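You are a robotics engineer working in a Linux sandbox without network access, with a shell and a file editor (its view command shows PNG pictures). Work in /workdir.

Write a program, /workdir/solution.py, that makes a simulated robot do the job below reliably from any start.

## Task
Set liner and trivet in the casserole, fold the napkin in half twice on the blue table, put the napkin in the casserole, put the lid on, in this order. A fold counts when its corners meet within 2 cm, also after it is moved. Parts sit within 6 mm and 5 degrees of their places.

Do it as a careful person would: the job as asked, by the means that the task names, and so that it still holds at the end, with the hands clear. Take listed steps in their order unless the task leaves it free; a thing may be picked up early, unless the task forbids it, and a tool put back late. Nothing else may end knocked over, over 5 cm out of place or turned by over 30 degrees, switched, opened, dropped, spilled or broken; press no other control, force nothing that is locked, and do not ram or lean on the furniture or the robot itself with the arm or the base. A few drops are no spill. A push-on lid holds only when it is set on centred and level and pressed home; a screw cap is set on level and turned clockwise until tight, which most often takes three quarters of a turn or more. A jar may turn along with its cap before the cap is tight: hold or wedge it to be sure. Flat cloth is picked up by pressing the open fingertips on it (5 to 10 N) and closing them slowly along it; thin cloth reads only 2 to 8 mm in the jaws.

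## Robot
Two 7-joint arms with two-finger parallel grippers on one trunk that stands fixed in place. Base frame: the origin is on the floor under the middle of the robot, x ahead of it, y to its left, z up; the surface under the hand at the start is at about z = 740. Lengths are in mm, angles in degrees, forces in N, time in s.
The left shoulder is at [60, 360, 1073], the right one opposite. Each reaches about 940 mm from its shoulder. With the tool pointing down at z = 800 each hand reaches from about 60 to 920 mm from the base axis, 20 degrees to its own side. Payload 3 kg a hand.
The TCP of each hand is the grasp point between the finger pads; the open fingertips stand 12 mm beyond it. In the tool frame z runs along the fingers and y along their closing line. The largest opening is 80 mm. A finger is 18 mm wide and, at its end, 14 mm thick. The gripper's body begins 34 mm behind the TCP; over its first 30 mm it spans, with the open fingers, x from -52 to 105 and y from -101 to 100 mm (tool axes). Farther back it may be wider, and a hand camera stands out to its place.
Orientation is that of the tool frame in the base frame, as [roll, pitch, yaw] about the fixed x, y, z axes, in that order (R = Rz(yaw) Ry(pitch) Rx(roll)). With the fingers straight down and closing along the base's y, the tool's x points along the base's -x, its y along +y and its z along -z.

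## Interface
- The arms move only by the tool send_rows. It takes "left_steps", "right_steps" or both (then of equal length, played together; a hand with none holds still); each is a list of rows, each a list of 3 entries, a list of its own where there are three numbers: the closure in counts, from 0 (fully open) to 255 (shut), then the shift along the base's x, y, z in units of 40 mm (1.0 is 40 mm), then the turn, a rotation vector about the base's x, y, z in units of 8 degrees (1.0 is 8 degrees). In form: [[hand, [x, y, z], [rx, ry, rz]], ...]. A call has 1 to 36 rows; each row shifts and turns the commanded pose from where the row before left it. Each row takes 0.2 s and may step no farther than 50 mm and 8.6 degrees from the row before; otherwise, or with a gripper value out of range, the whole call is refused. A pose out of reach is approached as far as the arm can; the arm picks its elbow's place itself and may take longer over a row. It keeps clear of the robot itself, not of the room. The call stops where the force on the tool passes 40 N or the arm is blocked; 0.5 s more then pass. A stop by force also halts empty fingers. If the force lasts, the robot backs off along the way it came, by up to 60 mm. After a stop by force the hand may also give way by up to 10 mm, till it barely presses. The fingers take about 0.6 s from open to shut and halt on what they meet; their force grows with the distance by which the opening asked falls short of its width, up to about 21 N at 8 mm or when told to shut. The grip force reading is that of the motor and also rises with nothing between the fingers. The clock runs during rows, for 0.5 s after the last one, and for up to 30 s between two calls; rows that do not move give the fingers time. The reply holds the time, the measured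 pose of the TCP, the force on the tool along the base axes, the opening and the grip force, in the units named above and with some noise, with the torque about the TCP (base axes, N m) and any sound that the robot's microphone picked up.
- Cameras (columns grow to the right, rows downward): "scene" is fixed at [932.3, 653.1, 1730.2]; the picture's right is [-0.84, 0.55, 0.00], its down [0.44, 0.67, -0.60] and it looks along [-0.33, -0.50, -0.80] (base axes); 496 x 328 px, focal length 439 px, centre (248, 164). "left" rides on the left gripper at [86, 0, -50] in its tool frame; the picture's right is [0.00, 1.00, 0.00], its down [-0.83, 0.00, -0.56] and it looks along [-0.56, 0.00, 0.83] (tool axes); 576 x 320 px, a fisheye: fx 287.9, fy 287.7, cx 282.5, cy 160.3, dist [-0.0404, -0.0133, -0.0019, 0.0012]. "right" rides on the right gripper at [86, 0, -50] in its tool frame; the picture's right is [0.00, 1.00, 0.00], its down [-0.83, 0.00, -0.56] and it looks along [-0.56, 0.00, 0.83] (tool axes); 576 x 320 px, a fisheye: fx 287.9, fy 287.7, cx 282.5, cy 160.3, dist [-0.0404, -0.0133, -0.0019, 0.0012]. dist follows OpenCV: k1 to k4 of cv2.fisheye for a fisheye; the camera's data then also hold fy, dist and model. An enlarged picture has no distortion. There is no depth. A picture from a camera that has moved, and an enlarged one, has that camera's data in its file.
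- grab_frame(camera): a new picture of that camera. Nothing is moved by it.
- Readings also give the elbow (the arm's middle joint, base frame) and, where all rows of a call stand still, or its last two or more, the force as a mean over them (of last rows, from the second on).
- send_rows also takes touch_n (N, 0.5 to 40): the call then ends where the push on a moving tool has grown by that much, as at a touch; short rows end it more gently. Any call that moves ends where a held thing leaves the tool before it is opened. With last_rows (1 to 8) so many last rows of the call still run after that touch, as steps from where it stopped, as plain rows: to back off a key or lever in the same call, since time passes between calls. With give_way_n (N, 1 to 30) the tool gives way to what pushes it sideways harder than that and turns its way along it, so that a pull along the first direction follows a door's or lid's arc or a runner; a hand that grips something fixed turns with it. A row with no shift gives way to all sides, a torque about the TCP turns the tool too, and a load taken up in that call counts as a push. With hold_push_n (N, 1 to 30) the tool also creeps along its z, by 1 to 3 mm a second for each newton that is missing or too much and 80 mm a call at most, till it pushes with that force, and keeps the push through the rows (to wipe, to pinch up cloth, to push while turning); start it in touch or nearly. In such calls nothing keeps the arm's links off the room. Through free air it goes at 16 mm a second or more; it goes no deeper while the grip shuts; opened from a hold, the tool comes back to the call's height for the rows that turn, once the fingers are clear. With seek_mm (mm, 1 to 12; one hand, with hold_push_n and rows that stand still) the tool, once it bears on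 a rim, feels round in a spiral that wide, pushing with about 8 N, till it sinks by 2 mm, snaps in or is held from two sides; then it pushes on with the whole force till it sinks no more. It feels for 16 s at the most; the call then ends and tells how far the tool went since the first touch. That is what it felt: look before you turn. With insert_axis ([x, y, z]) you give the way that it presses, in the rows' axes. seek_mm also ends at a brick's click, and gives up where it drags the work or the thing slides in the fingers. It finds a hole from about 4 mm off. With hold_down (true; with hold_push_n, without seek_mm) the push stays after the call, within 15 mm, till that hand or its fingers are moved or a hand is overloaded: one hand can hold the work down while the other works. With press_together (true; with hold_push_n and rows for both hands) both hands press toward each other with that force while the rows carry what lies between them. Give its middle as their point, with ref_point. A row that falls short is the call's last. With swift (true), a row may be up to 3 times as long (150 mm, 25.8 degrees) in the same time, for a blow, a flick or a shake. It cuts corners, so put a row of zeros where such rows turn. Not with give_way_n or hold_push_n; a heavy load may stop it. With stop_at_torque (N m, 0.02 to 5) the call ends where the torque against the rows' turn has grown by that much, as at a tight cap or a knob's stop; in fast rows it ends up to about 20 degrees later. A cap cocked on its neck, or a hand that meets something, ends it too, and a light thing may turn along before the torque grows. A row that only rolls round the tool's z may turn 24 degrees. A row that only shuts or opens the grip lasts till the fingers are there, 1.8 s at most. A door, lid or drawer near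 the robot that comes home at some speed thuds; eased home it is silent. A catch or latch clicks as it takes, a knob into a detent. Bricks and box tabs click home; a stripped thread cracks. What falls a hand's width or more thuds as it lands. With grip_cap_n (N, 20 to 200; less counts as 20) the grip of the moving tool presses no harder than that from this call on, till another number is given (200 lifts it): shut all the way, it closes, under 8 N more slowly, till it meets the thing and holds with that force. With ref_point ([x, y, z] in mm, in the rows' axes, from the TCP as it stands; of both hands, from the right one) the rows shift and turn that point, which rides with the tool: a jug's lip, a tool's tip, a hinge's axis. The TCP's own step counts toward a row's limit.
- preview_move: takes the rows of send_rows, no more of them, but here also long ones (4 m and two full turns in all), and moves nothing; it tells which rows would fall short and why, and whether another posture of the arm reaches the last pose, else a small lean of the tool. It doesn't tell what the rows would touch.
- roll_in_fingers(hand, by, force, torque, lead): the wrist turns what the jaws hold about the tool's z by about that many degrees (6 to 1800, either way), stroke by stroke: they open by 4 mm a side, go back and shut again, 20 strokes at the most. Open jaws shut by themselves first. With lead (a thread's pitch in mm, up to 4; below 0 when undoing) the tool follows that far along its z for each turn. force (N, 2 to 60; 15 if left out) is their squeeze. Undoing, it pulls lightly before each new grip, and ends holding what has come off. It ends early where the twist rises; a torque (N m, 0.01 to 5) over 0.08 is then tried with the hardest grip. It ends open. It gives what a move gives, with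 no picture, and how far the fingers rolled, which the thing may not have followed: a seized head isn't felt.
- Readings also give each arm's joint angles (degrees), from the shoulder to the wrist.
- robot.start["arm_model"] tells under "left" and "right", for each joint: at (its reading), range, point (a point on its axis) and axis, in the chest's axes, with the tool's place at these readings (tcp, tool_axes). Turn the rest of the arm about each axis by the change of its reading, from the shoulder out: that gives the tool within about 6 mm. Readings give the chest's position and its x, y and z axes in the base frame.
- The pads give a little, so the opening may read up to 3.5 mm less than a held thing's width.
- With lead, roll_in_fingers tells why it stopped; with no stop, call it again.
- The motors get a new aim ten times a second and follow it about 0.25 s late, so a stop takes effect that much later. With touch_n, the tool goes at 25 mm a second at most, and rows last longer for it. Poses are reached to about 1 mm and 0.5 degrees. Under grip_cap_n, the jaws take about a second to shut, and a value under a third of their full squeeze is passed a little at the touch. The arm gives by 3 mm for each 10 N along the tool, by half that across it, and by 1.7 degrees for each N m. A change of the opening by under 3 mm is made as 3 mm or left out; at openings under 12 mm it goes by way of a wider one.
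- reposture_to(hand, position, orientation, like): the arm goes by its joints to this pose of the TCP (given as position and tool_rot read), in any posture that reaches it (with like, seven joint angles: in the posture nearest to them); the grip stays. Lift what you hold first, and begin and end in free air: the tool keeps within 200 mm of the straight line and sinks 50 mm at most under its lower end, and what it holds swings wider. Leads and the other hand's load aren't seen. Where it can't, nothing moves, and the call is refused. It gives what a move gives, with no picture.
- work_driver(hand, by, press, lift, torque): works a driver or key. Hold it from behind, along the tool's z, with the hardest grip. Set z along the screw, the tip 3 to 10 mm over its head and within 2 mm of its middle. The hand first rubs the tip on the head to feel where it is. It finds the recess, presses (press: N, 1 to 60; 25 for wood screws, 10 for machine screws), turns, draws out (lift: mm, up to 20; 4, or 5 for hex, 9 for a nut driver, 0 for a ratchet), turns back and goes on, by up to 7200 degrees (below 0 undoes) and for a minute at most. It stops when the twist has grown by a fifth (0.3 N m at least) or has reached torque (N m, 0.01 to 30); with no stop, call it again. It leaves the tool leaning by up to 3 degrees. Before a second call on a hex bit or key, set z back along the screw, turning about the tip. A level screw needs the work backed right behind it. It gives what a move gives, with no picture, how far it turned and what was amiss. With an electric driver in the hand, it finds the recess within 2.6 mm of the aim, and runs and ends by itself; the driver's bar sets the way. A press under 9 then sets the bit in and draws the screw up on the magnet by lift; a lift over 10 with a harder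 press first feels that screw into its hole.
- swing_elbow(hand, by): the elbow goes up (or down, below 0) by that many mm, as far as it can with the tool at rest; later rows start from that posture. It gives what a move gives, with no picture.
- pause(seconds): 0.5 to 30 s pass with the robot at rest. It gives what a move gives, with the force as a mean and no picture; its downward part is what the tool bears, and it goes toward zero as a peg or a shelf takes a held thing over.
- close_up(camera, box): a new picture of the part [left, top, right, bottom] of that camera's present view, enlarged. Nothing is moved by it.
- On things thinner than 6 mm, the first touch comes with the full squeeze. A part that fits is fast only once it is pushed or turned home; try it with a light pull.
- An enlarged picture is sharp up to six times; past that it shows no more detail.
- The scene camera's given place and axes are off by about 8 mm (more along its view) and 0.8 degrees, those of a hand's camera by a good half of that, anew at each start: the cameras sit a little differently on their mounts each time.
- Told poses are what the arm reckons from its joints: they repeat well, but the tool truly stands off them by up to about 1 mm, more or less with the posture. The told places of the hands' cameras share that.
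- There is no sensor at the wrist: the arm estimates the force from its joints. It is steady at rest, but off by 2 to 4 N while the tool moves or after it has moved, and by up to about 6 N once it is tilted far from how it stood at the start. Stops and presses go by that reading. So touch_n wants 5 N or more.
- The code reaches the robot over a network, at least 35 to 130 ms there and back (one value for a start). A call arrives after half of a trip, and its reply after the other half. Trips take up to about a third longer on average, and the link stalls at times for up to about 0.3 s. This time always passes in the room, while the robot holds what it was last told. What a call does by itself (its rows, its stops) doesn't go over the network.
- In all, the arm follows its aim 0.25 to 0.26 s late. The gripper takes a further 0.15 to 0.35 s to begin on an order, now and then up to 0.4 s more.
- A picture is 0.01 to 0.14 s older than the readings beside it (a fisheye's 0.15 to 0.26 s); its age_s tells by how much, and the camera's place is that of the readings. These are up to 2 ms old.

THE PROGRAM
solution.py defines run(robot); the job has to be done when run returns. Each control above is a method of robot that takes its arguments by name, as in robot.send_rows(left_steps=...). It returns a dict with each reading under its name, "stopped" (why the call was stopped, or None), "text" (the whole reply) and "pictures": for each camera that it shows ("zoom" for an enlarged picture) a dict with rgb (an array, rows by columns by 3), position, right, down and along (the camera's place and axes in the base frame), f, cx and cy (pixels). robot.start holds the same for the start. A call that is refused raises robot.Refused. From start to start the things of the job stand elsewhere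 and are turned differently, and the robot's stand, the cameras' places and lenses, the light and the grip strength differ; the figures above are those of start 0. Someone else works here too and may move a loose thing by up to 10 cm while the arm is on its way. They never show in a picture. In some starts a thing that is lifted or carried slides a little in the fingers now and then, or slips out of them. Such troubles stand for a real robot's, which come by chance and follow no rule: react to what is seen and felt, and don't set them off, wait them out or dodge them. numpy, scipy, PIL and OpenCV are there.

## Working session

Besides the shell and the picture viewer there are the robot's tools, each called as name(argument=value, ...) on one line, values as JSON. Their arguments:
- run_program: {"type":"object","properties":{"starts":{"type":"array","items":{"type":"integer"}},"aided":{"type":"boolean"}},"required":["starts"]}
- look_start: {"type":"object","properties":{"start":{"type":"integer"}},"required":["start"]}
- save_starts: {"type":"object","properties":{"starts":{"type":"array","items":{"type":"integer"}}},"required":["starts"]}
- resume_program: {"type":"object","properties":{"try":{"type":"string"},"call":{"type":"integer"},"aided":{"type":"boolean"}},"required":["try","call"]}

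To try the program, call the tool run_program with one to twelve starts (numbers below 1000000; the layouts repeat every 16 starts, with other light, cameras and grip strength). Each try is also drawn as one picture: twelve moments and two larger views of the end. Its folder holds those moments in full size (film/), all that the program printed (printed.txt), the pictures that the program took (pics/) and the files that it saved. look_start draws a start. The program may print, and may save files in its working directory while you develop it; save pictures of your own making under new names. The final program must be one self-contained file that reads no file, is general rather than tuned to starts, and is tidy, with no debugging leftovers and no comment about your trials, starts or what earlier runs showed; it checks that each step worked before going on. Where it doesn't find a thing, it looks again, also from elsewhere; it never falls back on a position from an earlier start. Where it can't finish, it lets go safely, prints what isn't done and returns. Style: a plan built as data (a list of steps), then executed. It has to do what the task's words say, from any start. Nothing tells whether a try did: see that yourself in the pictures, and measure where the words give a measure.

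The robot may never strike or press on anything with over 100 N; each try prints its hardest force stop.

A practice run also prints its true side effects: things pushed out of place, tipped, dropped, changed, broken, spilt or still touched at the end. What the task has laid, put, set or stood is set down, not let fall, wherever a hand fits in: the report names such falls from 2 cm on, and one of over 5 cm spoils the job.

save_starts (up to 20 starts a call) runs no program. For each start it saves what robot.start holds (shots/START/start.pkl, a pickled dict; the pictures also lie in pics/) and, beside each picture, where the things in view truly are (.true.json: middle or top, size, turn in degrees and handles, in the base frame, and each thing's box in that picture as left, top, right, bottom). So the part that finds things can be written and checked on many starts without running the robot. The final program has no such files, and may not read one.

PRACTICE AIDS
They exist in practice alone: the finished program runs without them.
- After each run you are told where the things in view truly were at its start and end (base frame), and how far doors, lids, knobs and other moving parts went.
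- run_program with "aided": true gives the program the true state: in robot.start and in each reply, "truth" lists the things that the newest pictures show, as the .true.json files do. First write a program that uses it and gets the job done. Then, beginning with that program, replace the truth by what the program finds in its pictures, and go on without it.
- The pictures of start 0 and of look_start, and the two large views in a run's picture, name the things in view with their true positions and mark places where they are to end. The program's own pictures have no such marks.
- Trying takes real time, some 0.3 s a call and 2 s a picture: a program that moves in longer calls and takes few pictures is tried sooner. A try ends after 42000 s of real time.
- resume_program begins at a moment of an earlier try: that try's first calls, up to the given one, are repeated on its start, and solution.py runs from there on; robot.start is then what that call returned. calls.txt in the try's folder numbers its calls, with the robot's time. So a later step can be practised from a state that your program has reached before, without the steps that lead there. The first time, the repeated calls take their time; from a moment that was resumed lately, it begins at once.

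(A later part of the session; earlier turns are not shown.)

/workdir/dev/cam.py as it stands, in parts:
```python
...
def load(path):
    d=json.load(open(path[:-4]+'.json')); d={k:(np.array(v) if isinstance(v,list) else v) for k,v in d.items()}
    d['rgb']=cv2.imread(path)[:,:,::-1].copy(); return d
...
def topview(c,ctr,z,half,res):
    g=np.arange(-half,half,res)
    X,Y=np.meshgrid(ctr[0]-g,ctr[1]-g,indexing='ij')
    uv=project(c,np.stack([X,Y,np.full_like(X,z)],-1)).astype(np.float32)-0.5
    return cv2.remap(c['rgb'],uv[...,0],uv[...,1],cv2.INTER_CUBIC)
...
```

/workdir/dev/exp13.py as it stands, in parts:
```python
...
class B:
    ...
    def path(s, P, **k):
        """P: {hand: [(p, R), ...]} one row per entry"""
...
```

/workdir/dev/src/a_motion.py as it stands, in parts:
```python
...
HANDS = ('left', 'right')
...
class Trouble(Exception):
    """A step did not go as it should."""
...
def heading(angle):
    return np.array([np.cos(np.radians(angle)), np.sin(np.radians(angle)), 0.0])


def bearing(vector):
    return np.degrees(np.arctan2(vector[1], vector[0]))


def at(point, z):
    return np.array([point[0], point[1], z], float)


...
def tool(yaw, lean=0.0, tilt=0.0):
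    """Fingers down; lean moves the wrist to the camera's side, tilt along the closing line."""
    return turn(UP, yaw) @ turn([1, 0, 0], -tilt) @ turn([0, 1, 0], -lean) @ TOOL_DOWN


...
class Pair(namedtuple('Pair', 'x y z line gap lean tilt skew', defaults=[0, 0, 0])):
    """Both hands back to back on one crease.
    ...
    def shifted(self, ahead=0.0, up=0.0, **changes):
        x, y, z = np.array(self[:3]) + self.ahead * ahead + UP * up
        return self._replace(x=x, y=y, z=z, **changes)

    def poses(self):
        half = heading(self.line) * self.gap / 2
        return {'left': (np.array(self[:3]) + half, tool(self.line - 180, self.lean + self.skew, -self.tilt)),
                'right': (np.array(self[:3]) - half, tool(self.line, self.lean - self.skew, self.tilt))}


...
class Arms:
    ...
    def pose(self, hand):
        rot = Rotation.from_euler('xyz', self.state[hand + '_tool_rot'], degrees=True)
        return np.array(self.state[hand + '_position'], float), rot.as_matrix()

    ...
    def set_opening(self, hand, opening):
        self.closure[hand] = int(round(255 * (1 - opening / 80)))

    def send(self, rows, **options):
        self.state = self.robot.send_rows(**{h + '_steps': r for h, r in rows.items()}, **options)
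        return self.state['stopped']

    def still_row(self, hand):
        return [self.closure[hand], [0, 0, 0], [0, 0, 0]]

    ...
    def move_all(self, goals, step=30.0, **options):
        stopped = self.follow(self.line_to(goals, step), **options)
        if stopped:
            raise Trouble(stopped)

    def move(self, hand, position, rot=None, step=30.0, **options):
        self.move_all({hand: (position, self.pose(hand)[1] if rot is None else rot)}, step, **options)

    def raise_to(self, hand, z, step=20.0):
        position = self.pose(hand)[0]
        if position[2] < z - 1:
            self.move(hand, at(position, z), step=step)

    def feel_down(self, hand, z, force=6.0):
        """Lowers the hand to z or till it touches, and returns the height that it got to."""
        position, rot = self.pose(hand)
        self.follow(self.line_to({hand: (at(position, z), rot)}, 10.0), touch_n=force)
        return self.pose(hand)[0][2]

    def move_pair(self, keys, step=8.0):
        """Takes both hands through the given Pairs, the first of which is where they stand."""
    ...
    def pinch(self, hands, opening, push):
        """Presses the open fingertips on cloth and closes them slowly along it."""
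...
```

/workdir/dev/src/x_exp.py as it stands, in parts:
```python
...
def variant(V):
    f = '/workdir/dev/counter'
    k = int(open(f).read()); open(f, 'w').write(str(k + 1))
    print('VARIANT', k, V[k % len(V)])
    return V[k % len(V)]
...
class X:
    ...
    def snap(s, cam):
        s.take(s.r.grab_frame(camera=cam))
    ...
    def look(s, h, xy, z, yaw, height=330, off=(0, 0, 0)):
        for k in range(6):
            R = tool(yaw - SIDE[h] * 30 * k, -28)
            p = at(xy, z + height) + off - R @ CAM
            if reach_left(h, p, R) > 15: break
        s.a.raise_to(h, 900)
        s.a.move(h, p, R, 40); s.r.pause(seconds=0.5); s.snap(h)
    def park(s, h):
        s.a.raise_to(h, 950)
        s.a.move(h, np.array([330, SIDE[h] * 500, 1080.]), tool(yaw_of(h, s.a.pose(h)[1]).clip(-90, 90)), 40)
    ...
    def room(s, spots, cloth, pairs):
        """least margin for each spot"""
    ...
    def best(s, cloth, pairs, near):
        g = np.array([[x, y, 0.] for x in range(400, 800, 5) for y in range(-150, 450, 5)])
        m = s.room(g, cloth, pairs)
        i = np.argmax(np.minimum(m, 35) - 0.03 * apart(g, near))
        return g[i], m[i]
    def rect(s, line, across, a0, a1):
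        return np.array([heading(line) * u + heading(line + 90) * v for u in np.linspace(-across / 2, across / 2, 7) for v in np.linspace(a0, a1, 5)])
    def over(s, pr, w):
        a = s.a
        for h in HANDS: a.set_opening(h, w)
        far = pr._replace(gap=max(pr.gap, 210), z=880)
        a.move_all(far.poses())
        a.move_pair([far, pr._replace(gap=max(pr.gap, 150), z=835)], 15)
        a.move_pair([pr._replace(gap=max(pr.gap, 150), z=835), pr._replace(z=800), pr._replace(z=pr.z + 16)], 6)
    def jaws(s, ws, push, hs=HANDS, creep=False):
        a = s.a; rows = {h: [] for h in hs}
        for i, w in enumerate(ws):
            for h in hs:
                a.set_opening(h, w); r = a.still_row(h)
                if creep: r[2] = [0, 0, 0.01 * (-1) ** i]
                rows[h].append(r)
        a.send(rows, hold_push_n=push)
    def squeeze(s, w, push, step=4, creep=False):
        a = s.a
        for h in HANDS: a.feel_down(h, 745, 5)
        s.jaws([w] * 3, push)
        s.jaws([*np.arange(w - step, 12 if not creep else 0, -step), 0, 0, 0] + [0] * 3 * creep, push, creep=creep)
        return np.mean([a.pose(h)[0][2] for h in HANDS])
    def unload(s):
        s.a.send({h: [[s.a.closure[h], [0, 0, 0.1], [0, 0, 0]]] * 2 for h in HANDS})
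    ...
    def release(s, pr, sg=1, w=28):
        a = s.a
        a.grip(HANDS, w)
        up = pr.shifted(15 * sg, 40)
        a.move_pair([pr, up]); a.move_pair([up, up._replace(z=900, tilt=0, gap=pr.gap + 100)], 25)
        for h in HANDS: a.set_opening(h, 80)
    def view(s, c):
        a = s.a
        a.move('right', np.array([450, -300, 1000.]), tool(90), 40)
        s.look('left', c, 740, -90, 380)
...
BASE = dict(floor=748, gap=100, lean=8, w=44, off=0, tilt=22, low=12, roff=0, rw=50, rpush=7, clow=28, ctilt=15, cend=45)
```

View /workdir/start0/pics/000_scene.png

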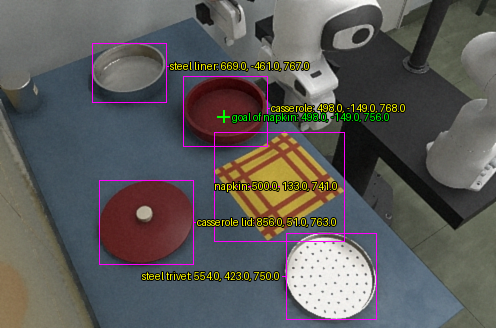

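```bash
cd /workdir; for r in 002_start0 003_start0 004_start0 005_start1 006_start1 007_start1 008_start1 009_start12 010_start12 011_start12 012_start12 013_start12 014_start28 015_start12; do echo "=== $r"; head -c 900 runs/$r/printed.txt; done
```

```text
=== 002_start0
[{'name': 'casserole', 'centre': [498.0, -149.0, 768.0], 'size': [248.0, 248.0, 56.0], 'yaw': -96.0, 'tilt': 0, 'foot_top_z': [740.0, 796.0]}, {'name': 'steel liner', 'centre': [669.0, -461.0, 767.0], 'size': [232.0, 232.0, 54.0], 'yaw': -122.0, 'tilt': 0, 'foot_top_z': [740.0, 794.0], 'handles': [[576.0, -402.0, 780.0]]}, {'name': 'steel trivet', 'centre': [554.0, 423.0, 750.0], 'size': [210.0, 210.0, 20.0], 'yaw': 29.0, 'tilt': 0, 'foot_top_z': [740.0, 760.0], 'handles': [[605.0, 333.0, 754.0]]}, {'name': 'napkin', 'centre': [500.0, 133.0, 741.0], 'corners': [[632.0, 8.0, 743.0], [626.0, 267.0, 742.0], [367.0, 257.0, 741.0], [380.0, -2.0, 742.0]], 'top_z': 747.0, 'own_corners': [[367.0, 257.0, 741.0], [380.0, -2.0, 742.0], [632.0, 8.0, 743.0], [626.0, 267.0, 742.0]], 'lies_open': 1.0}, {'name': 'blue table', 'top': [700.0, 0.0, 740.0], 'size': [1280.0, 700.0], 'yaw': -90.0}, {'name': '=== 003_start0
  [2.6s real] l [449.2, 450.6, 1049.8] [-179.9, 0.1, 179.9] F[1.6, 1.0, 0.5] w79.9 | r [494.5, -161.8, 1051.0] [179.9, 0.0, 179.9] F[1.2, 0.3, 0.1] w79.9 t=2.4 stop=None
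   TRUTH steel liner {'centre': [669.0, -461.0, 767.0], 'size': [232.0, 232.0, 54.0], 'yaw': -122.0, 'tilt': 0, 'foot_top_z': [740.0, 794.0], 'handles': [[576.0, -402.0, 780.0]]}
  [2.8s real] l [449.2, 450.7, 1049.7] [180.0, 0.0, 180.0] F[0.7, 1.5, -0.7] w79.9 | r [668.6, -348.5, 860.3] [179.9, -0.1, 179.9] F[-0.2, -0.2, 0.5] w33.4 t=5.0 stop=None
  [1.5s real] l [449.2, 450.5, 1049.7] [180.0, 0.0, 180.0] F[0.5, 1.3, -0.9] w79.9 | r [668.8, -348.5, 771.8] [180.0, -0.1, 179.9] F[1.3, 0.3, 0.8] w33.4 t=6.2 stop=None
  [3.3s real] l [449.3, 450.5, 1049.7] [180.0, 0.0, 180.0] F[0.5, 1.3, -0.8] w79.9 | r [668.4, -348.5, 771.5] [-179.9, -0.1, 179.9] F[1.8, 0.7, 1.0] w2.9 t=7.9 stop=None
   grip force 21.2 torque [0.15, 0.28, === 004_start0
steel liner d772 t0 z771.8 w0.0 f15.1 | z767 t0 w0.0; z767 t0 w0.0; z767 t0 w0.0; z767 t0 w0.0; z767 t0 w0.0;
steel liner d778 t0 z778.0 w2.9 f20.9 | z775 t1 w2.9; z791 t1 w2.9; z811 t1 w2.9; z836 t1 w2.9; z836 t1 w2.9;
steel liner d782 t0 z782.0 w2.4 f21.2 | z776 t1 w2.4; z790 t1 w2.4; z771 t0 w8.4; z767 t0 w0.0!; z767 t0 w0.0;
steel liner d782 t0 z781.3 w1.9 f20.5 | z777 t0 w1.9; z792 t0 w1.9; z812 t0 w1.9; z836 t0 w1.9; z837 t0 w1.9;
steel trivet d757 t0 z757.6 w6.0 f20.9 | z755 t3 w5.3; z762 t7 w4.3; z774 t12 w3.6; z799 t12 w3.6; z798 t12 w3.6;
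steel trivet d757 t0 z757.4 w6.0 f21.1 | z755 t3 w5.3; z763 t7 w4.1; z773 t12 w3.6; z798 t12 w3.6; z799 t12 w3.6;
steel trivet d757 t6 z756.9 w4.3 f21.6 | z755 t3 w3.6; z764 t6 w3.1; z785 t6 w3.1; z808 t6 w3.1; z809 t6 w3.1;
steel trivet d757 t12 z758.8 w2.6 f20.7 | z759 t0 w2.6; z775 t0 w2.6; z795 t0 w2.6; z819 t0 w2.6; z820 t0 w2.6;
steel tr=== 005_start1
   l [450.8, 449.5, 1050.7] [-180.0, 0.0, 180.0] F[-1.8, -1.5, 0.3] w79.9 t=2.9 
   r [420.4, -399.8, 1000.0] [179.9, 0.1, -180.0] F[1.0, -0.6, -2.0] w79.9 t=4.8 
   r [476.5, -408.9, 871.5] [-180.0, 0.0, -180.0] F[-0.2, 0.1, -0.5] w32.9 t=6.6 
   r [476.8, -407.8, 830.5] [-180.0, 0.0, -180.0] F[0.6, 0.4, 0.0] w32.9 t=7.8 
   r [476.9, -408.0, 780.6] [-180.0, 0.0, -180.0] F[-1.1, -0.7, -0.6] w32.9 t=10.4 
   r [476.9, -407.9, 780.6] [-179.9, 0.0, -180.0] F[-0.6, -0.4, -0.7] w2.5 t=11.8 
   grip force 40.9 torque [0.02, -0.03, -0.05]
   r [476.7, -408.3, 860.8] [179.7, -0.1, 180.0] F[-0.1, 0.1, -3.4] w2.5 t=13.8 
   TRUTH steel liner {'centre': [481.0, -518.0, 846.0], 'size': [232.0, 232.0, 54.0], 'yaw': -85.0, 'tilt': 1, 'foot_top_z': [817.0, 874.0], 'handles': [[372.0, -528.0, 859.0]]}
   TRUTH casserole {'centre': [540.0, -216.0, 768.0], 'size': [248.0, 248.0, 56.0], 'yaw': -106.0, 'ti=== 006_start1
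  NAP start [[384, 208, 741], [405, -50, 743], [656, -33, 743], [642, 225, 742]] top 747.0 open 1.0
   r [522.3, -172.4, 900.3] [-179.9, 15.0, -90.1] F[0.4, -1.4, -0.3] w79.9 t=3.2 
   l [625.7, 95.1, 851.3] [-180.0, 0.1, 93.7] F[0.7, 0.1, 3.3] w30.2 t=6.1 
   l [625.7, 94.4, 768.7] [-179.9, 0.0, 93.9] F[0.0, 0.6, 1.5] w30.2 t=7.3 
   l [626.9, 95.0, 754.1] [180.0, 0.0, 93.9] F[-0.6, 1.5, 4.6] w30.2 t=8.9 row 1 (left hand): the force on the tool changed by as much
   l [626.8, 94.9, 754.0] [180.0, 0.0, 93.9] F[-0.9, 0.9, 5.2] w30.2 t=10.4 
   l [626.9, 94.1, 753.9] [179.8, 0.1, 93.9] F[0.2, -0.5, 7.3] w1.3 t=16.6 
  NAP pinched [[401, 209, 741], [423, -49, 743], [677, -7, 741], [660, 216, 741]] top 754.0 open 0.94
   l [626.1, 94.8, 770.9] [-180.0, 0.1, 93.9] F[-1.8, 0.0, 1.3] w1.3 t=18.4 
  NAP lifted [[399, 209, 741], [423, -49, 743], [677, -9, 743], [659, 214, 742]] top 768.0 open 0.9=== 007_start1
VARIANT 2 {'w': 30, 'm': -10}
  NAP start [[384, 208, 741], [405, -50, 743], [656, -33, 743], [642, 225, 742]] top 747.0 open 1.0
   r [650.9, -21.5, 753.8] [-179.9, -0.1, -86.3] F[2.1, -1.1, 0.6] w29.5 t=6.1 row 1 (right hand): the force on the tool changed by as muc
   l [638.2, 212.6, 754.0] [-179.8, 0.0, 93.8] F[-0.1, 1.1, 2.2] w29.9 t=7.5 row 1 (left hand): the force on the tool changed by as much
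   l [638.6, 212.4, 753.9] [-179.7, 0.0, 93.8] F[-2.9, 1.7, 7.4] w30.1 | r [651.9, -20.7, 753.5] [180.0, 0.0, -86.3] F[-0.3, -2.2, 7.6] w29.9 t=9.0 
   l [638.2, 212.3, 754.3] [-180.0, 0.2, 93.7] F[0.4, 0.0, 1.9] w5.8 | r [651.6, -20.5, 753.8] [-179.7, 0.1, -86.2] F[1.3, -0.3, -0.7] w6.7 t=12.9 row 8 (right hand): the held thing left the tool; the comma
  NAP pinched [[398, 212, 741], [413, -47, 743], [663, -30, 740], [649, 224, 740]] top 744.0 open 0.99
  NAP arc [[398, 211, 741], [413, -=== 008_start1
VARIANT 0 {'w': 24, 'm': 7, 'slack': 8}
  NAP pinched (0.0, 0.0, '') [[397, 211, 741], [413, -48, 743], [660, -31, 740], [645, 223, 740]] top 750.0 open 0.97
(0.0, 0.0, '')
  NAP arc (0.0, 0.0, '') [[397, 211, 741], [413, -48, 743], [666, -31, 742], [654, 222, 742]] top 744.0 open 0.99
  NAP arc (0.0, 0.0, '') [[397, 211, 741], [413, -48, 743], [666, -31, 742], [654, 222, 742]] top 744.0 open 0.99
  NAP end [[397, 211, 741], [413, -48, 743], [666, -31, 742], [654, 222, 742]] top 744.0 open 0.99
ERR [253.  17.  -1.] [257.  11.   1.]
=== 009_start12
VARIANT 0 {'w': 40, 'ins': 14, 'w2': 44}
  NAP pinched (1.7, 2.0, '') [[384, 374, 741], [388, 115, 743], [609, 116, 743], [607, 375, 742]] top 761.0 open 0.88
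  NAP hang (1.7, 2.0, '') [[384, 372, 750], [387, 117, 753], [389, 116, 750], [396, 372, 749]] top 879.0 open 0.1
  NAP laid (1.7, 2.0, '') [[447, 374, 741], [451, 115, 744], [452, 115, 741], [450, 375, 741]] top 757.0 open 0.5
  NAP end1 [[446, 374, 741], [450, 115, 744], [451, 115, 741], [449, 375, 741]] top 751.0 open 0.51
ERR [ 1.  0. -3.] [3. 1. 0.]
  NAP pinched (1.7, 24.9, '') [[445, 356, 741], [451, 130, 744], [453, 120, 741], [452, 369, 741]] top 766.0 open 0.46
  NAP hang (1.7, 24.9, '') [[460, 165, 746], [457, 125, 747], [507, 94, 741], [531, 238, 741]] top 878.0 open 0.19
  NAP laid (1.7, 24.9, '') [[456, 198, 742], [445, 197, 742], [538, 130, 741], [538, 262, 740]] top 772.0 open 0.29
  NAP end2 [[456, 198, 742], [445,=== 010_start12
VARIANT 4 {'w': 70, 'push': 10, 'lat': -10}
ERR1 [ 1.  0. -3.] [4. 1. 0.]
 gathered [29. 28. 28. 27.] (2.5, 24.9, '')
 hang   w2.5 spread 41 al [ 4 -7 -1  5] lat [ 10   6   9 -25] z [22 20 22  0] top 150 open 0.08 
 laid   w2.5 spread 46 al [11 -6 -3 -3] lat [ 12   9  11 -31] z [1 5 1 0] top 30 open 0.24 
 free   w30.5 spread 46 al [12 -7 -4 -2] lat [ 13   8  10 -31] z [1 5 1 0] top 33 open 0.26 
 regrip w5.0 spread 47 al [13 -4 -4 -6] lat [ 12   7  11 -31] z [1 5 1 0] top 32 open 0.23 
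 hang   w2.5 spread 40 al [11 -9 -4  1] lat [ 14   4   6 -23] z [35 33 33 23] top 158 open 0.07 
 laid   w2.5 spread 46 al [15 -5 -3 -6] lat [ 17   3   5 -24] z [1 6 1 0] top 38 open 0.23 
 free   w30.5 spread 45 al [13 -5 -4 -5] lat [ 16   4   5 -24] z [1 6 1 1] top 29 open 0.27 
=== 011_start12
{'stopped': None, 'text': 'every row is in reach', 'every row is in reach': '', 'truth': [{'name': 'casserole', 'centre': [582.0, -53.0, 768.0], 'size': [248.0, 248.0, 56.0], 'yaw': -93.0, 'tilt': 0, 'foot_top_z': [740.0, 796.0]}, {'name': 'steel liner', 'centre': [595.0, -346.0, 767.0], 'size': [232.0, 232.0, 54.0], 'yaw': -103.0, 'tilt': 0, 'foot_top_z': [740.0, 794.0], 'handles': [[489.0, -321.0, 780.0]]}, {'name': 'steel trivet', 'centre': [665.0, 528.0, 750.0], 'size': [210.0, 210.0, 20.0], 'yaw': 135.0, 'tilt': 0, 'foot_top_z': [740.0, 760.0], 'handles': [[737.0, 602.0, 754.0]]}, {'name': 'napkin', 'centre': [494.0, 243.0, 741.0], 'corners': [[623.0, 115.0, 743.0], [623.0, 373.0, 742.0], [365.0, 370.0, 741.0], [371.0, 112.0, 742.0]], 'top_z': 747.0, 'own_corners': [[365.0, 370.0, 741.0], [371.0, 112.0, 742.0], [623.0, 115.0, 743.0], [623.0, 373.0, 742.0]], 'lies_open': 1.0}, {'name=== 012_start12
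VARIANT 0 {'w': 60, 'push': 10, 'sep': 100, 'lean': 8}
ERR1 [ 1. -3. -3.] [ 2. -3. -1.]
 gathered [29. 28. 23. 29.] (3.1, 2.8, '') 754.85
 hang   w3.1 spread 30 al [ 12 -12  -8   8] lat [  4   3 -10   3] z [26 26 10 26] top 152 open 0.06 
   w (3.1, 2.5, '')
 laid   w3.1 spread 25 al [  9  -2 -13   6] lat [ 5  2 -9  2] z [1 7 1 2] top 34 open 0.23 
 free   w28.0 spread 25 al [  9  -2 -13   6] lat [ 5  1 -8  2] z [1 7 1 2] top 15 open 0.27 
 regrip w4.2 spread 26 al [  9   0 -14   5] lat [ 5  0 -7  2] z [1 6 1 2] top 30 open 0.20 
   w (4.2, 3.9, '') 755.6500000000001
 hang   w4.2 spread 34 al [11 -7 -5  1] lat [ 13  -6 -13   6] z [42 43 27 44] top 153 open 0.07 
   w (4.2, 2.5, '')
 laid   w4.2 spread 37 al [ 10  -3 -16  10] lat [ 12  -8 -14   9] z [2 6 1 4] top 33 open 0.22 
 free   w28.0 spread 36 al [ 10  -4 -15   9] lat [ 12  -8 -14   9] z [2 7 1 4] top 29 open 0.25 
=== 013_start12
VARIANT 0 {'w': 42, 'push': 10, 'sep': 100, 'lean': 8}
ERR1 [ 2.  1. -3.] [ 4. -2.  0.]
 gathered [17. 18. 17. 18.] (3.6, 4.8, '') 754.8
 hang   w3.4 spread 31 al [ 16 -15 -10   9] lat [-1  0 -1  1] z [13 12 10 12] top 142 open 0.07 
base
 (-20, 5, 0) w3.4 spread 21 al [  9 -10  -7   8] lat [ 3 -3 -1  1] z [1 8 1 2] top 21 open 0.25 
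 (20, 5, 0) w3.4 spread 20 al [ 9 -9 -7  8] lat [ 3 -3 -1  1] z [1 7 1 2] top 21 open 0.25 
 hang   w3.4 spread 30 al [ 11 -19  -1   9] lat [ 1  0 -1  1] z [13 11 10 13] top 140 open 0.06 
high
 (-50, 30, 0) w3.4 spread 18 al [ 9 -8 -7  6] lat [ 2 -2  0  0] z [1 3 1 1] top 46 open 0.23 
 (0, 30, 0) w3.4 spread 18 al [ 9 -8 -7  6] lat [ 2 -2 -1  1] z [1 3 1 1] top 46 open 0.23 
 (30, 8, 0) w3.4 spread 18 al [ 9 -9 -7  7] lat [ 3 -2 -1  1] z [1 3 1 1] top 24 open 0.24 
 hang   w3.4 spread 30 al [ 10 -19  -1  10] lat [ 0 -1 -1  1] z [14 12 12 14] top 141 open 0=== 014_start28
stopped in row 3 (right hand): the held thing left the tool; the commanded pose is now the measured one
t: 20.4
left_position: [494.5, 326.2, 781.9]
left_tool_rot: [179.9, 0.0, 90.6]
left_contact_force: [1.0, 0.7, -0.8]
left_ft_torque: [-0.09, 0.14, -0.04]
left_grip_width: 1.8
left_gripper_force: 23.8
left_joint angles: [0.8, 19.1, 2.8, 148.0, -4.2, 12.9, -81.8]
left_elbow: [241.1, 353.1, 1345.0]
right_position: [496.0, 158.4, 779.3]
right_tool_rot: [179.9, -0.1, -89.3]
right_contact_force: [2.6, 0.9, -1.3]
right_ft_torque: [-0.14, 0.23, -0.08]
right_grip_width: 0.0
right_gripper_force: 12.1
right_joint angles: [34.8, 47.7, 17.0, 94.6, -19.3, 40.8, -29.4]
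right_elbow: [282.0, -176.9, 1227.1]
left joints allow a turn about the tool's z of: [170.0, -100.0]
right joints allow a turn about the tool's z of: [130.0, -200.0]
chest position: [0.1, 0.1, 1073.0]
chest axes: [[1.0, 0.0, -0.0001], [=== 015_start12
None
t: 89.9
left_position: [597.5, 277.0, 781.1]
left_tool_rot: [-157.5, 7.9, 102.8]
left_contact_force: [-0.2, -5.3, 1.6]
left_ft_torque: [-0.28, -0.11, -0.14]
left_grip_width: 3.6
left_gripper_force: 5.4
left_joint angles: [-41.1, 51.2, 48.4, 110.5, -28.1, 56.7, -56.6]
left_elbow: [312.0, 498.0, 1227.7]
right_position: [586.8, 178.0, 786.2]
right_tool_rot: [157.9, 7.8, -83.1]
right_contact_force: [1.4, 4.9, 0.4]
right_ft_torque: [0.22, 0.05, -0.12]
right_grip_width: 2.2
right_gripper_force: 35.7
right_joint angles: [33.9, 83.4, 26.4, 25.9, -8.0, 86.9, -56.3]
right_elbow: [307.0, -150.0, 1036.0]
right hand out of reach, approached as far as the arm can: row 1 (row 1: the arm is stretched; short by 29.0 mm and 0.0 degrees)
left joints allow a turn about the tool's z of: [170.0, -80.0]
right joints allow a turn about the tool's z of: [180.0, -150.0]
chest position: [-0.1, 0.1, 1073.1]
ch
```

```bash
cd /workdir; tail -60 runs/003_start0/solution.py | cut -c1-200
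```

```text
        n = n or max(1, int(np.ceil(max(np.linalg.norm(d) / step, np.linalg.norm(w) / 8))))
        if g is not None: s.grip[h] = g
        return [[int(s.grip[h]), (d / n / 40).tolist(), (w / n / 8).tolist()] for _ in range(n)]
    def send(s, **k):
        t = time.time()
        s.last = s.r.send_rows(**k)
        print('  [%.1fs real]' % (time.time() - t), s.brief())
        return s.last
    def brief(s):
        l = s.last
        return ' | '.join('%s %s %s F%s w%s' % (h[0], l[h + '_position'], l[h + '_tool_rot'], l[h + '_contact_force'], l[h + '_grip_width']) for h in ('left', 'right')) + ' t=%s stop=%s' % (l['t'], l[
    def go(s, h, p, R=None, n=None, step=35., g=None, **k):
        return s.send(**{h + '_steps': s.rows(h, p, R, n, step, g)}, **k)
    def truth(s, names=None, cam='scene'):
        r = s.r.grab_frame(camera=cam)
        T = {t['name']: t for t in r['truth'] if 'centre' in t}
        for n in names or []:
            print('   TRUTH', n, {k: v for k, v in T.get(n, {}).items() if k not in ('name', 'box')})
        return T
    def hand(s, h, g, n=4, **k):
        s.grip[h] = g
        r = s.send(**{h + '_steps': [[int(g), [0, 0, 0], [0, 0, 0]]] * n}, **k)
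        print('   grip force', r[h + '_gripper_force'], 'torque', r[h + '_ft_torque'])
        return r
    def by(s, h, d, **k):
        return s.go(h, s.pose(h)[0] + np.array(d, float), **k)
def run(robot):
    b = B(robot)
    T = {t['name']: t for t in robot.start['truth'] if 'centre' in t}
    b.go('left', [450, 450, 1050], DOWN)
    for depth in (772, 782, 794):
        c = np.array(b.truth(['steel liner'])['steel liner']['centre'])
        g = np.array([c[0], c[1] + 112, depth])
        b.go('right', [g[0], g[1], 860], DOWN, g=150)
        b.go('right', g, DOWN)
        b.hand('right', 255)
        b.truth(['steel liner'])
        b.by('right', [0, 0, 60], step=15)
        b.hand('right', 255, 5)
        b.truth(['steel liner'])
        robot.grab_frame(camera='right')
        robot.close_up(camera='scene', box=[70, 0, 210, 110])
        b.by('right', [0, 0, -60], step=15, touch_n=8)
        b.hand('right', 150)
        b.by('right', [0, 0, 90])
    for depth in (754, 758):
        c = np.array(b.truth(['steel trivet'])['steel trivet']['centre'])
        g = np.array([c[0], c[1] + 103, depth])
        b.go('left', [g[0], g[1], 860], DOWN, g=150)
        b.go('left', g + [0, 0, 15], DOWN)
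        b.go('left', g, DOWN, touch_n=8)
        b.hand('left', 255)
        b.truth(['steel trivet'])
        b.by('left', [0, 0, 60], step=15)
        b.hand('left', 255, 5)
        b.truth(['steel trivet'])
        robot.grab_frame(camera='left')
        b.by('left', [0, 0, -60], step=15, touch_n=8)
        b.hand('left', 150)
        b.by('left', [0, 0, 90])
```

```bash
cd /workdir; cat > /tmp/v.py <<'E'
import sys; sys.path.insert(0,'dev')
from cam import *
c=load('runs/021_start12/pics/006_left.png'); a=topview(c,(494,243),741,170,0.6)
c=load('runs/021_start12/pics/039_left.png'); print(c['position']); b=topview(c,c['position'][:2],741,170,0.6)
c=load('runs/021_start12/pics/066_left.png'); print(c['position']); d=topview(c,c['position'][:2],741,170,0.6)
cv2.imwrite('dev/m.png',np.hstack([a,b,d])[:,:,::-1])
E
python3 /tmp/v.py; for s in 022_start8 022_start9 022_start12 022_start14; do cat runs/$s/printed.txt; done
```

```text
[ 509.8  259.7 1122. ]
[ 509.9  260.6 1121.4]
VARIANT 11 {'k': 11, 'pull': 20, 'tilt1': 20, 'w1': 56, 'step1': 8}
drag 55 20.94146666859973
 sides [258. 258. 252. 259.] -> [257. 259. 254. 259.] moved [10. 19. 21.  9.] top 6.0
 pinched 2.0 2.4 [ 27.  27. -26. -25.] ERR1 al [-6. -4.] lat [ 0. -1.]
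   STOP t 90.1 stopped in row 3 (left hand): the force on the tool passed its limit a {'touch_n': 5}
P (44, 10, 3.2, 0) (1.5, 2.9) g [16 19 19 15] res [ 3 -1 -1  2] top 26
   STOP t 105.7 stopped in row 3 (left hand): the force on the tool passed its limit a {'touch_n': 5}
P (44, 6, 4, 8) (2.7, 3.2) g [16 18 18 17] res [-1  1  1 -1] top 25
P (56, 10, 4, 8) (8.7, 3.1) g [25 31 31 25] res [-1  1  1 -1] top 24
   STOP t 143.6 stopped in row 3 (left hand): the force on the tool passed its limit a {'touch_n': 5}
P (56, 6, 4, 8) (8.3, 3.2) g [25 30 31 25] res [-1  0  0 -1] top 24
   STOP t 161.8 stopped in row 3 (left hand): the force on the tool passed its limit a {'touch_n': 5}
   STOP t 168.8 stopped in row 8 (left hand): the force on the tool passed its limit a {'hold_push_n': 10}
P (44, 10, 4, 0) (2.0, 5.3) g [13 19 19 12] res [1 1 1 1] top 24
P (44, 10, 4, 8) (2.6, 3.2) g [13 20 21 14] res [-1  0  0 -1] top 18
VARIANT 9 {'k': 9, 'pull': 20, 'tilt1': 0, 'w1': 46, 'step1': 8}
drag 20 54.843788831774646
 sides [259. 260. 252. 258.] -> [259. 259. 249. 259.] moved [ 5. 19. 16.  5.] top 7.0
 pinched 1.9 2.2 [ 15.  12. -13. -14.] ERR1 al [-5. -4.] lat [ 1. -1.]
P (44, 10, 4, 8) (2.4, 1.9) g [ 5 11 19 16] res [ 1 -1 -1  3] top 11
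P (56, 10, 11, 0) (4.1, 3.5) g [18 23 28 24] res [ 6 -5 -1  1] top 13
P (44, 10, 3.2, 0) (2.2, 1.9) g [ 9 19 23 15] res [ 6 -4 -1  8] top 14
P (56, 10, 3.2, 0) (2.7, 3.0) g [26 26 28 25] res [ 2 -1  0 -1] top 15
P (44, 10, 3.2, 8) (2.7, 1.9) g [13 19 20 16] res [ 6 -4 -4  6] top 15
P (56, 10, 4, 8) (2.7, 3.0) g [23 25 27 26] res [ 4 -4 -3  1] top 15
VARIANT 7 {'k': 7, 'pull': 20, 'tilt1': 20, 'w1': 56, 'step1': 8}
drag 30 38.473365502300226
 sides [259. 260. 252. 259.] -> [257. 260. 253. 259.] moved [10. 20. 21.  8.] top 6.0
 pinched 2.5 2.0 [ 25.  26. -26. -26.] ERR1 al [-1. -6.] lat [-4. -3.]
P (44, 10, 11, 0) (3.9, 2.0) g [16 18 22 17] res [ 3 -4 -1  4] top 17
   STOP t 109.3 stopped in row 3 (left hand): the force on the tool passed its limit a {'touch_n': 5}
P (44, 10, 3.2, 8) (2.8, 3.4) g [17 22 23 25] res [ 8 -3 -2  8] top 17
P (56, 10, 3.2, 0) (3.4, 3.1) g [19 28 29 23] res [-8  4  0 -3] top 18
P (44, 6, 4, 8) (5.3, 9.2) g [19 19 19 21] res [ 2 -1  0  1] top 17
P (44, 10, 4, 0) (2.2, 5.9) g [15 21 21 14] res [ 0 -1  1 -1] top 17
   STOP t 191.8 stopped in row 3 (left hand): the force on the tool passed its limit a {'touch_n': 5}
   STOP t 207.0 stopped in row 8 (left hand): the force on the tool passed its limit a {'hold_push_n': 10}
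P (56, 10, 3.2, 8) (2.5, 2.8) g [23 32 32 31] res [-1  9  9  5] top 21
VARIANT 10 {'k': 10, 'pull': 12, 'tilt1': 20, 'w1': 56, 'step1': 8}
drag 55 27.771668700409805
 sides [259. 259. 252. 258.] -> [256. 260. 254. 259.] moved [ 5. 10. 12.  2.] top 5.0
 pinched 2.0 1.9 [ 28.  17. -25. -25.] ERR1 al [ 8. -8.] lat [-10.  -8.]
P (44, 10, 4, 0) (2.4, 9.9) g [16 18 18 15] res [ 1  0 -1  1] top 19
P (56, 6, 4, 8) (2.6, 8.8) g [17 18 25 21] res [ 1 -4  1  0] top 20
P (44, 10, 11, 8) (3.2, 9.2) g [16 19 19 17] res [0 1 0 1] top 20
P (56, 6, 4, 0) (2.6, 8.8) g [17 23 25 21] res [ 5 -2 -1  4] top 20
P (44, 10, 4, 8) (2.6, 9.5) g [15 19 20 15] res [-2 -1  0 -2] top 21
P (56, 10, 11, 0) (3.7, 3.2) g [21 31 30 26] res [-2  2  1 -1] top 19
```

View /workdir/dev/m.png

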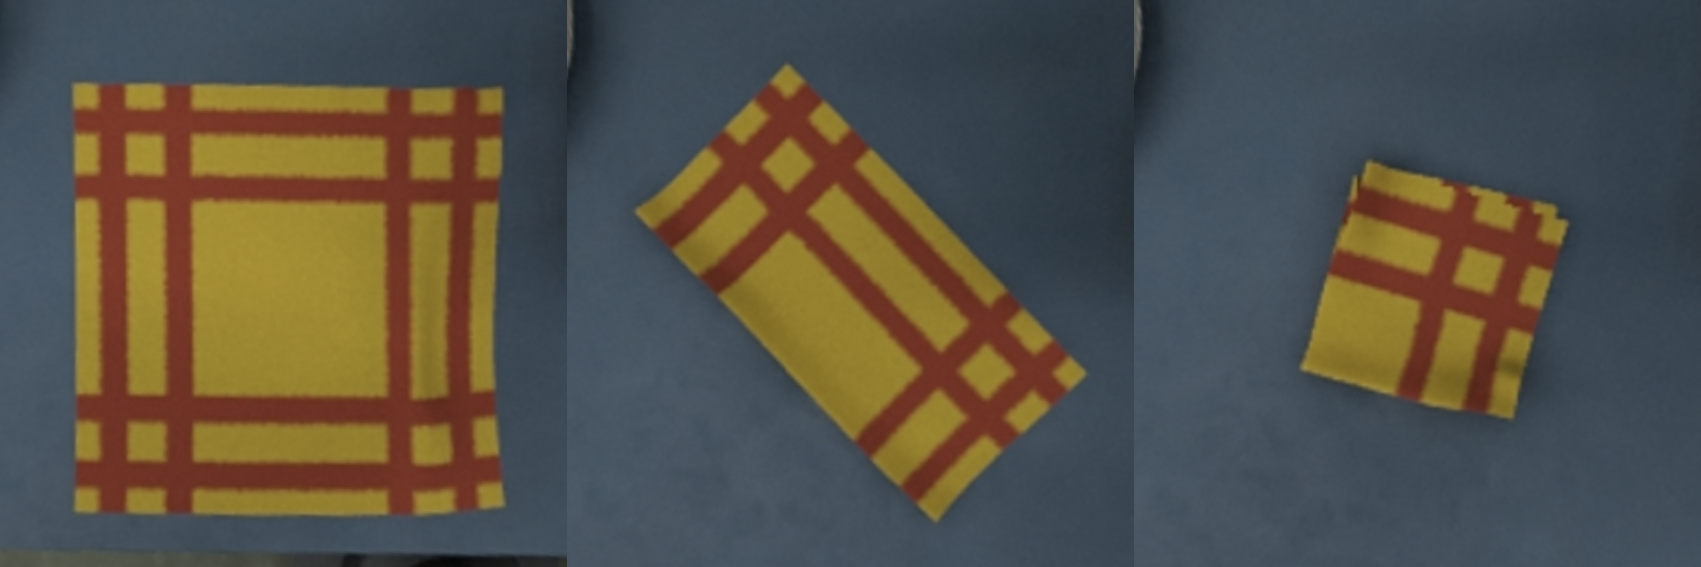

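```bash
cd /workdir/dev/src; cat > x_run.py <<'E'
class Y(X):
    def fold1(s, v):
        a = s.a
        s.look('left', s.c('napkin'), 740, -90, 380)
        C = s.C(); c = at(C.mean(0), 0); line = bearing(C[3] + C[0] - C[2] - C[1])
        pr = Pair(0, 0, 754, line, 170, 0, 0)
        cloth = s.rect(line, 240, -120, 120)
        if s.room(c[None], cloth, [pr])[0] < 8:
            e = heading(line)
            ds = np.arange(0, 90, 5); m = s.room(c + ds[:, None] * e, cloth, [pr]); dd = ds[np.argmax(np.minimum(m, 15))]
            a.set_opening('left', 80); R = tool(line - 180)
            a.move('left', at(c + e * 100, 850), R); a.move('left', at(c + e * 100, 775), R); a.feel_down('left', 745, 5)
            a.send({'left': [a.still_row('left')] * 2 + [[0, (e * 5 / 40).tolist(), [0, 0, 0]]] * int(dd / 5)}, hold_push_n=6)
            a.raise_to('left', 800, 10)
            s.look('left', s.c('napkin'), 740, -90, 380)
            C = s.C(); c = at(C.mean(0), 0); line = bearing(C[3] + C[0] - C[2] - C[1])
        end = Pair(0, 0, 759 + 7 * (v['tilt1'] > 0), 45, 166, 0, v['tilt1']).shifted(45); start = end.shifted(-155, 120)
        spot, m = s.best(s.rect(45, 262, -112, 66), [end, start, Pair(0, 0, 754, 135, 100, 8, 0)], c)
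        mv = lambda p: p._replace(x=p.x + spot[0], y=p.y + spot[1])
        end, start = mv(end), mv(start)
        pr = s.pinch(Pair(c[0], c[1], 754, line, 170, 0, 0).shifted(-v['off1']), v['w1'], 10, 8)
        s.snap('left'); s.snap('right'); print(' pinched', a.width('left'), a.width('right'), ((s.C() - C) @ heading(line - 90)).round(), end=' ')
        p0 = pr.shifted(0, 5, gap=166)
        a.move_pair([p0, p0.shifted(0, 120), start], 10)
        a.move_pair([start, end], 10)
        s.release(end)
        s.view(spot)
        C = s.C(); print('ERR1 al', (np.array([C[2] - C[1], C[3] - C[0]]) @ heading(135)).round(), 'lat', (np.array([C[2] - C[1], C[3] - C[0]]) @ heading(45)).round(), 'top', s.T['napkin']['top_z'] - 740)
    def rel(s, tag, d, cam='left'):
        s.snap(cam); t = s.T['napkin']
        C = s.C()[[2, 1, 0, 3]]; e = np.array([-d[1], d[0], 0]); q = C - C.mean(0)
        sp = max(np.linalg.norm(a - b) for a in C for b in C)
        print(' %-6s w%.1f/%.1f S%2.0f al%s lat%s top%d' % (tag, s.a.width('left'), s.a.width('right'), sp, (q @ d).round().astype(int), (q @ e).round().astype(int), t['top_z'] - 740))
        return C
    def fold2(s, v):
        a = s.a
        for k, off in enumerate((0, -3, 3, 0)):
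            C = s.C(); e = at(C[3] + C[0] - C[2] - C[1], 0); e /= np.linalg.norm(e); line = bearing(e) + 90
            c = at(C.mean(0), 0) + heading(line) * 62
            pr = Pair(c[0], c[1], 755, line, v['gap'], v['lean'], 0).shifted(-v['off'] - off)
            if k == 0: s.over(pr, v['w'])
            else:
                for h in HANDS: a.set_opening(h, v['w'])
                a.move_all(pr._replace(z=785).poses(), 4)
            z = s.squeeze(v['w'], v['push'], 8); s.snap('left'); s.snap('right'); ws = a.width('left'), a.width('right')
            print(' gathered', np.abs((s.C() - C) @ e).round()[[2, 1, 0, 3]], ws)
            if max(ws) < 7 and min(ws) > 2: break
            s.jaws([*np.arange(14, v['w'] + 3, 4)], v['push'])
            s.unload(); a.move_all(pr._replace(z=790).poses(), 6); s.snap('right')
        else: raise Trouble('no pinch')
        s.unload(); pr = pr._replace(z=z)
        end = Pair(0, 0, 754 + v['low'], 80, v['gap'] - 2, v['lean'], v['tilt']).shifted(45)
        start = end.shifted(-165)._replace(z=874); mid = end.shifted(-50)._replace(z=784)
        spot, m = s.best(s.rect(80, 134, -128, 100), [end, start, mid, end.shifted(10, tilt=0)], c)
        mv = lambda p: p._replace(x=p.x + spot[0], y=p.y + spot[1])
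        end, start, mid = mv(end), mv(start), mv(mid)
        p0 = pr.shifted(0, 5, gap=v['gap'] - 2)
        a.move_pair([p0, p0.shifted(0, 114), start], 10)
        a.move_pair([start, mid, end], 7)
        s.release(end); s.view(spot); s.rel('fold2', end.ahead)
        return end, spot
    def regrip(s, d, v, D, push, tilt):
        a = s.a
        t = s.T['napkin']; K = np.array(t['corners']); C = s.C()
        ax = [at(K[1] - K[0], 0), at(K[2] - K[1], 0)]; u = max(ax, key=lambda q: abs(q @ d) / np.linalg.norm(q)); u = u / np.linalg.norm(u) * np.sign(u @ d)
        line = bearing(u) - 90; line = (line + 90) % 360 - 90; c = K.mean(0); L = np.ptp(K @ u)
        w = D + 12
        pr = Pair(c[0], c[1], 764, line, v['gap'] - 4, v['lean'], tilt).shifted(L / 2 + 12 - w / 2)
        s.over(pr, w)
        for h in HANDS: a.feel_down(h, 745, 5)
        s.jaws([w] * 3, push)
        rows = {h: [] for h in HANDS}; last = w
        for width in [*np.arange(w - 4, 11.9, -4), 0, 0, 0]:
            back = (last - max(width, 5)) / 2; last = max(width, 5)
            for h in HANDS:
                a.set_opening(h, width); rows[h].append([a.closure[h], (-u * back / 40).tolist(), [0, 0, 0]])
        a.send(rows, hold_push_n=push)
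        z = np.mean([a.pose(h)[0][2] for h in HANDS]); s.unload()
        print(' D%d p%d t%d L%d z%.1f' % (D, push, tilt, L, z), end=''); s.rel('regrip', d)
        return pr.shifted(-(w - 5) / 2)._replace(z=z), L - D
    def lay(s, pr, hang, k, floor, line, clow, ctilt):
        a = s.a
        p0 = pr.shifted(0, 5); p1 = p0.shifted(-50, tilt=0)._replace(z=floor + 12 + hang + (65 if floor > 745 else 15))
        mid = Pair(k[0], k[1], floor + 12 + clow, line, pr.gap, pr.lean, 0)
        fin = mid.shifted(42, tilt=ctilt)
        top = mid.shifted(-68)._replace(z=p1.z)
        a.move_pair([p0, p0.shifted(-50, hang, tilt=0), p1], 10)
        a.move_pair([p1, top], 15)
        low = top._replace(z=floor + 12 + hang + 4)
        a.move_pair([top, low, fin.shifted(-25, 10), fin], 7); s.rel('laid', mid.ahead)
        s.release(fin)
        return mid
def run(robot):
    x = Y(robot); a = x.a
    v = dict(BASE, **variant([dict(k=k, off1=(0, 2.5)[k % 2], tilt1=20, w1=56, w=(56, 64)[k // 2 % 2], push=(10, 13)[k // 6], off=(0, 2.5, 2.5)[k % 3]) for k in range(12)]))
    x.snap('scene')
    try:
        a.move('right', np.array([450, -300, 1000.]), tool(90), 40)
        x.fold1(v)
        end, spot = x.fold2(v); d = end.ahead
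        P = [(D, p, t) for D in (22, 30, 38) for p in (5, 9) for t in (0, 8)]
        for n in range(3):
            pr, hang = x.regrip(d, v, *P[(v['k'] + 5 * n) % 12])
            if n < 2:
                d = x.lay(pr, hang, spot, 741, 80, 24, 15).ahead; x.view(spot); x.rel('free', d)
            else:
                k = x.c('casserole'); d = x.lay(pr, hang, k, 757, 72, 24, 15).ahead
                x.park('left'); x.look('right', k, 800, 90); x.rel('in', d, 'right'); print('  centre off', round((x.c('napkin') - k) @ d))
    except Trouble as e:
        import traceback; print(traceback.format_exc().split('\n')[1:7:3], 'TROUBLE', str(e)[:80])
E
cat a_motion.py x_exp.py x_run.py > /workdir/solution.py; echo 0 > ../counter; python3 -m py_compile /workdir/solution.py
```

```text
(no output)
```

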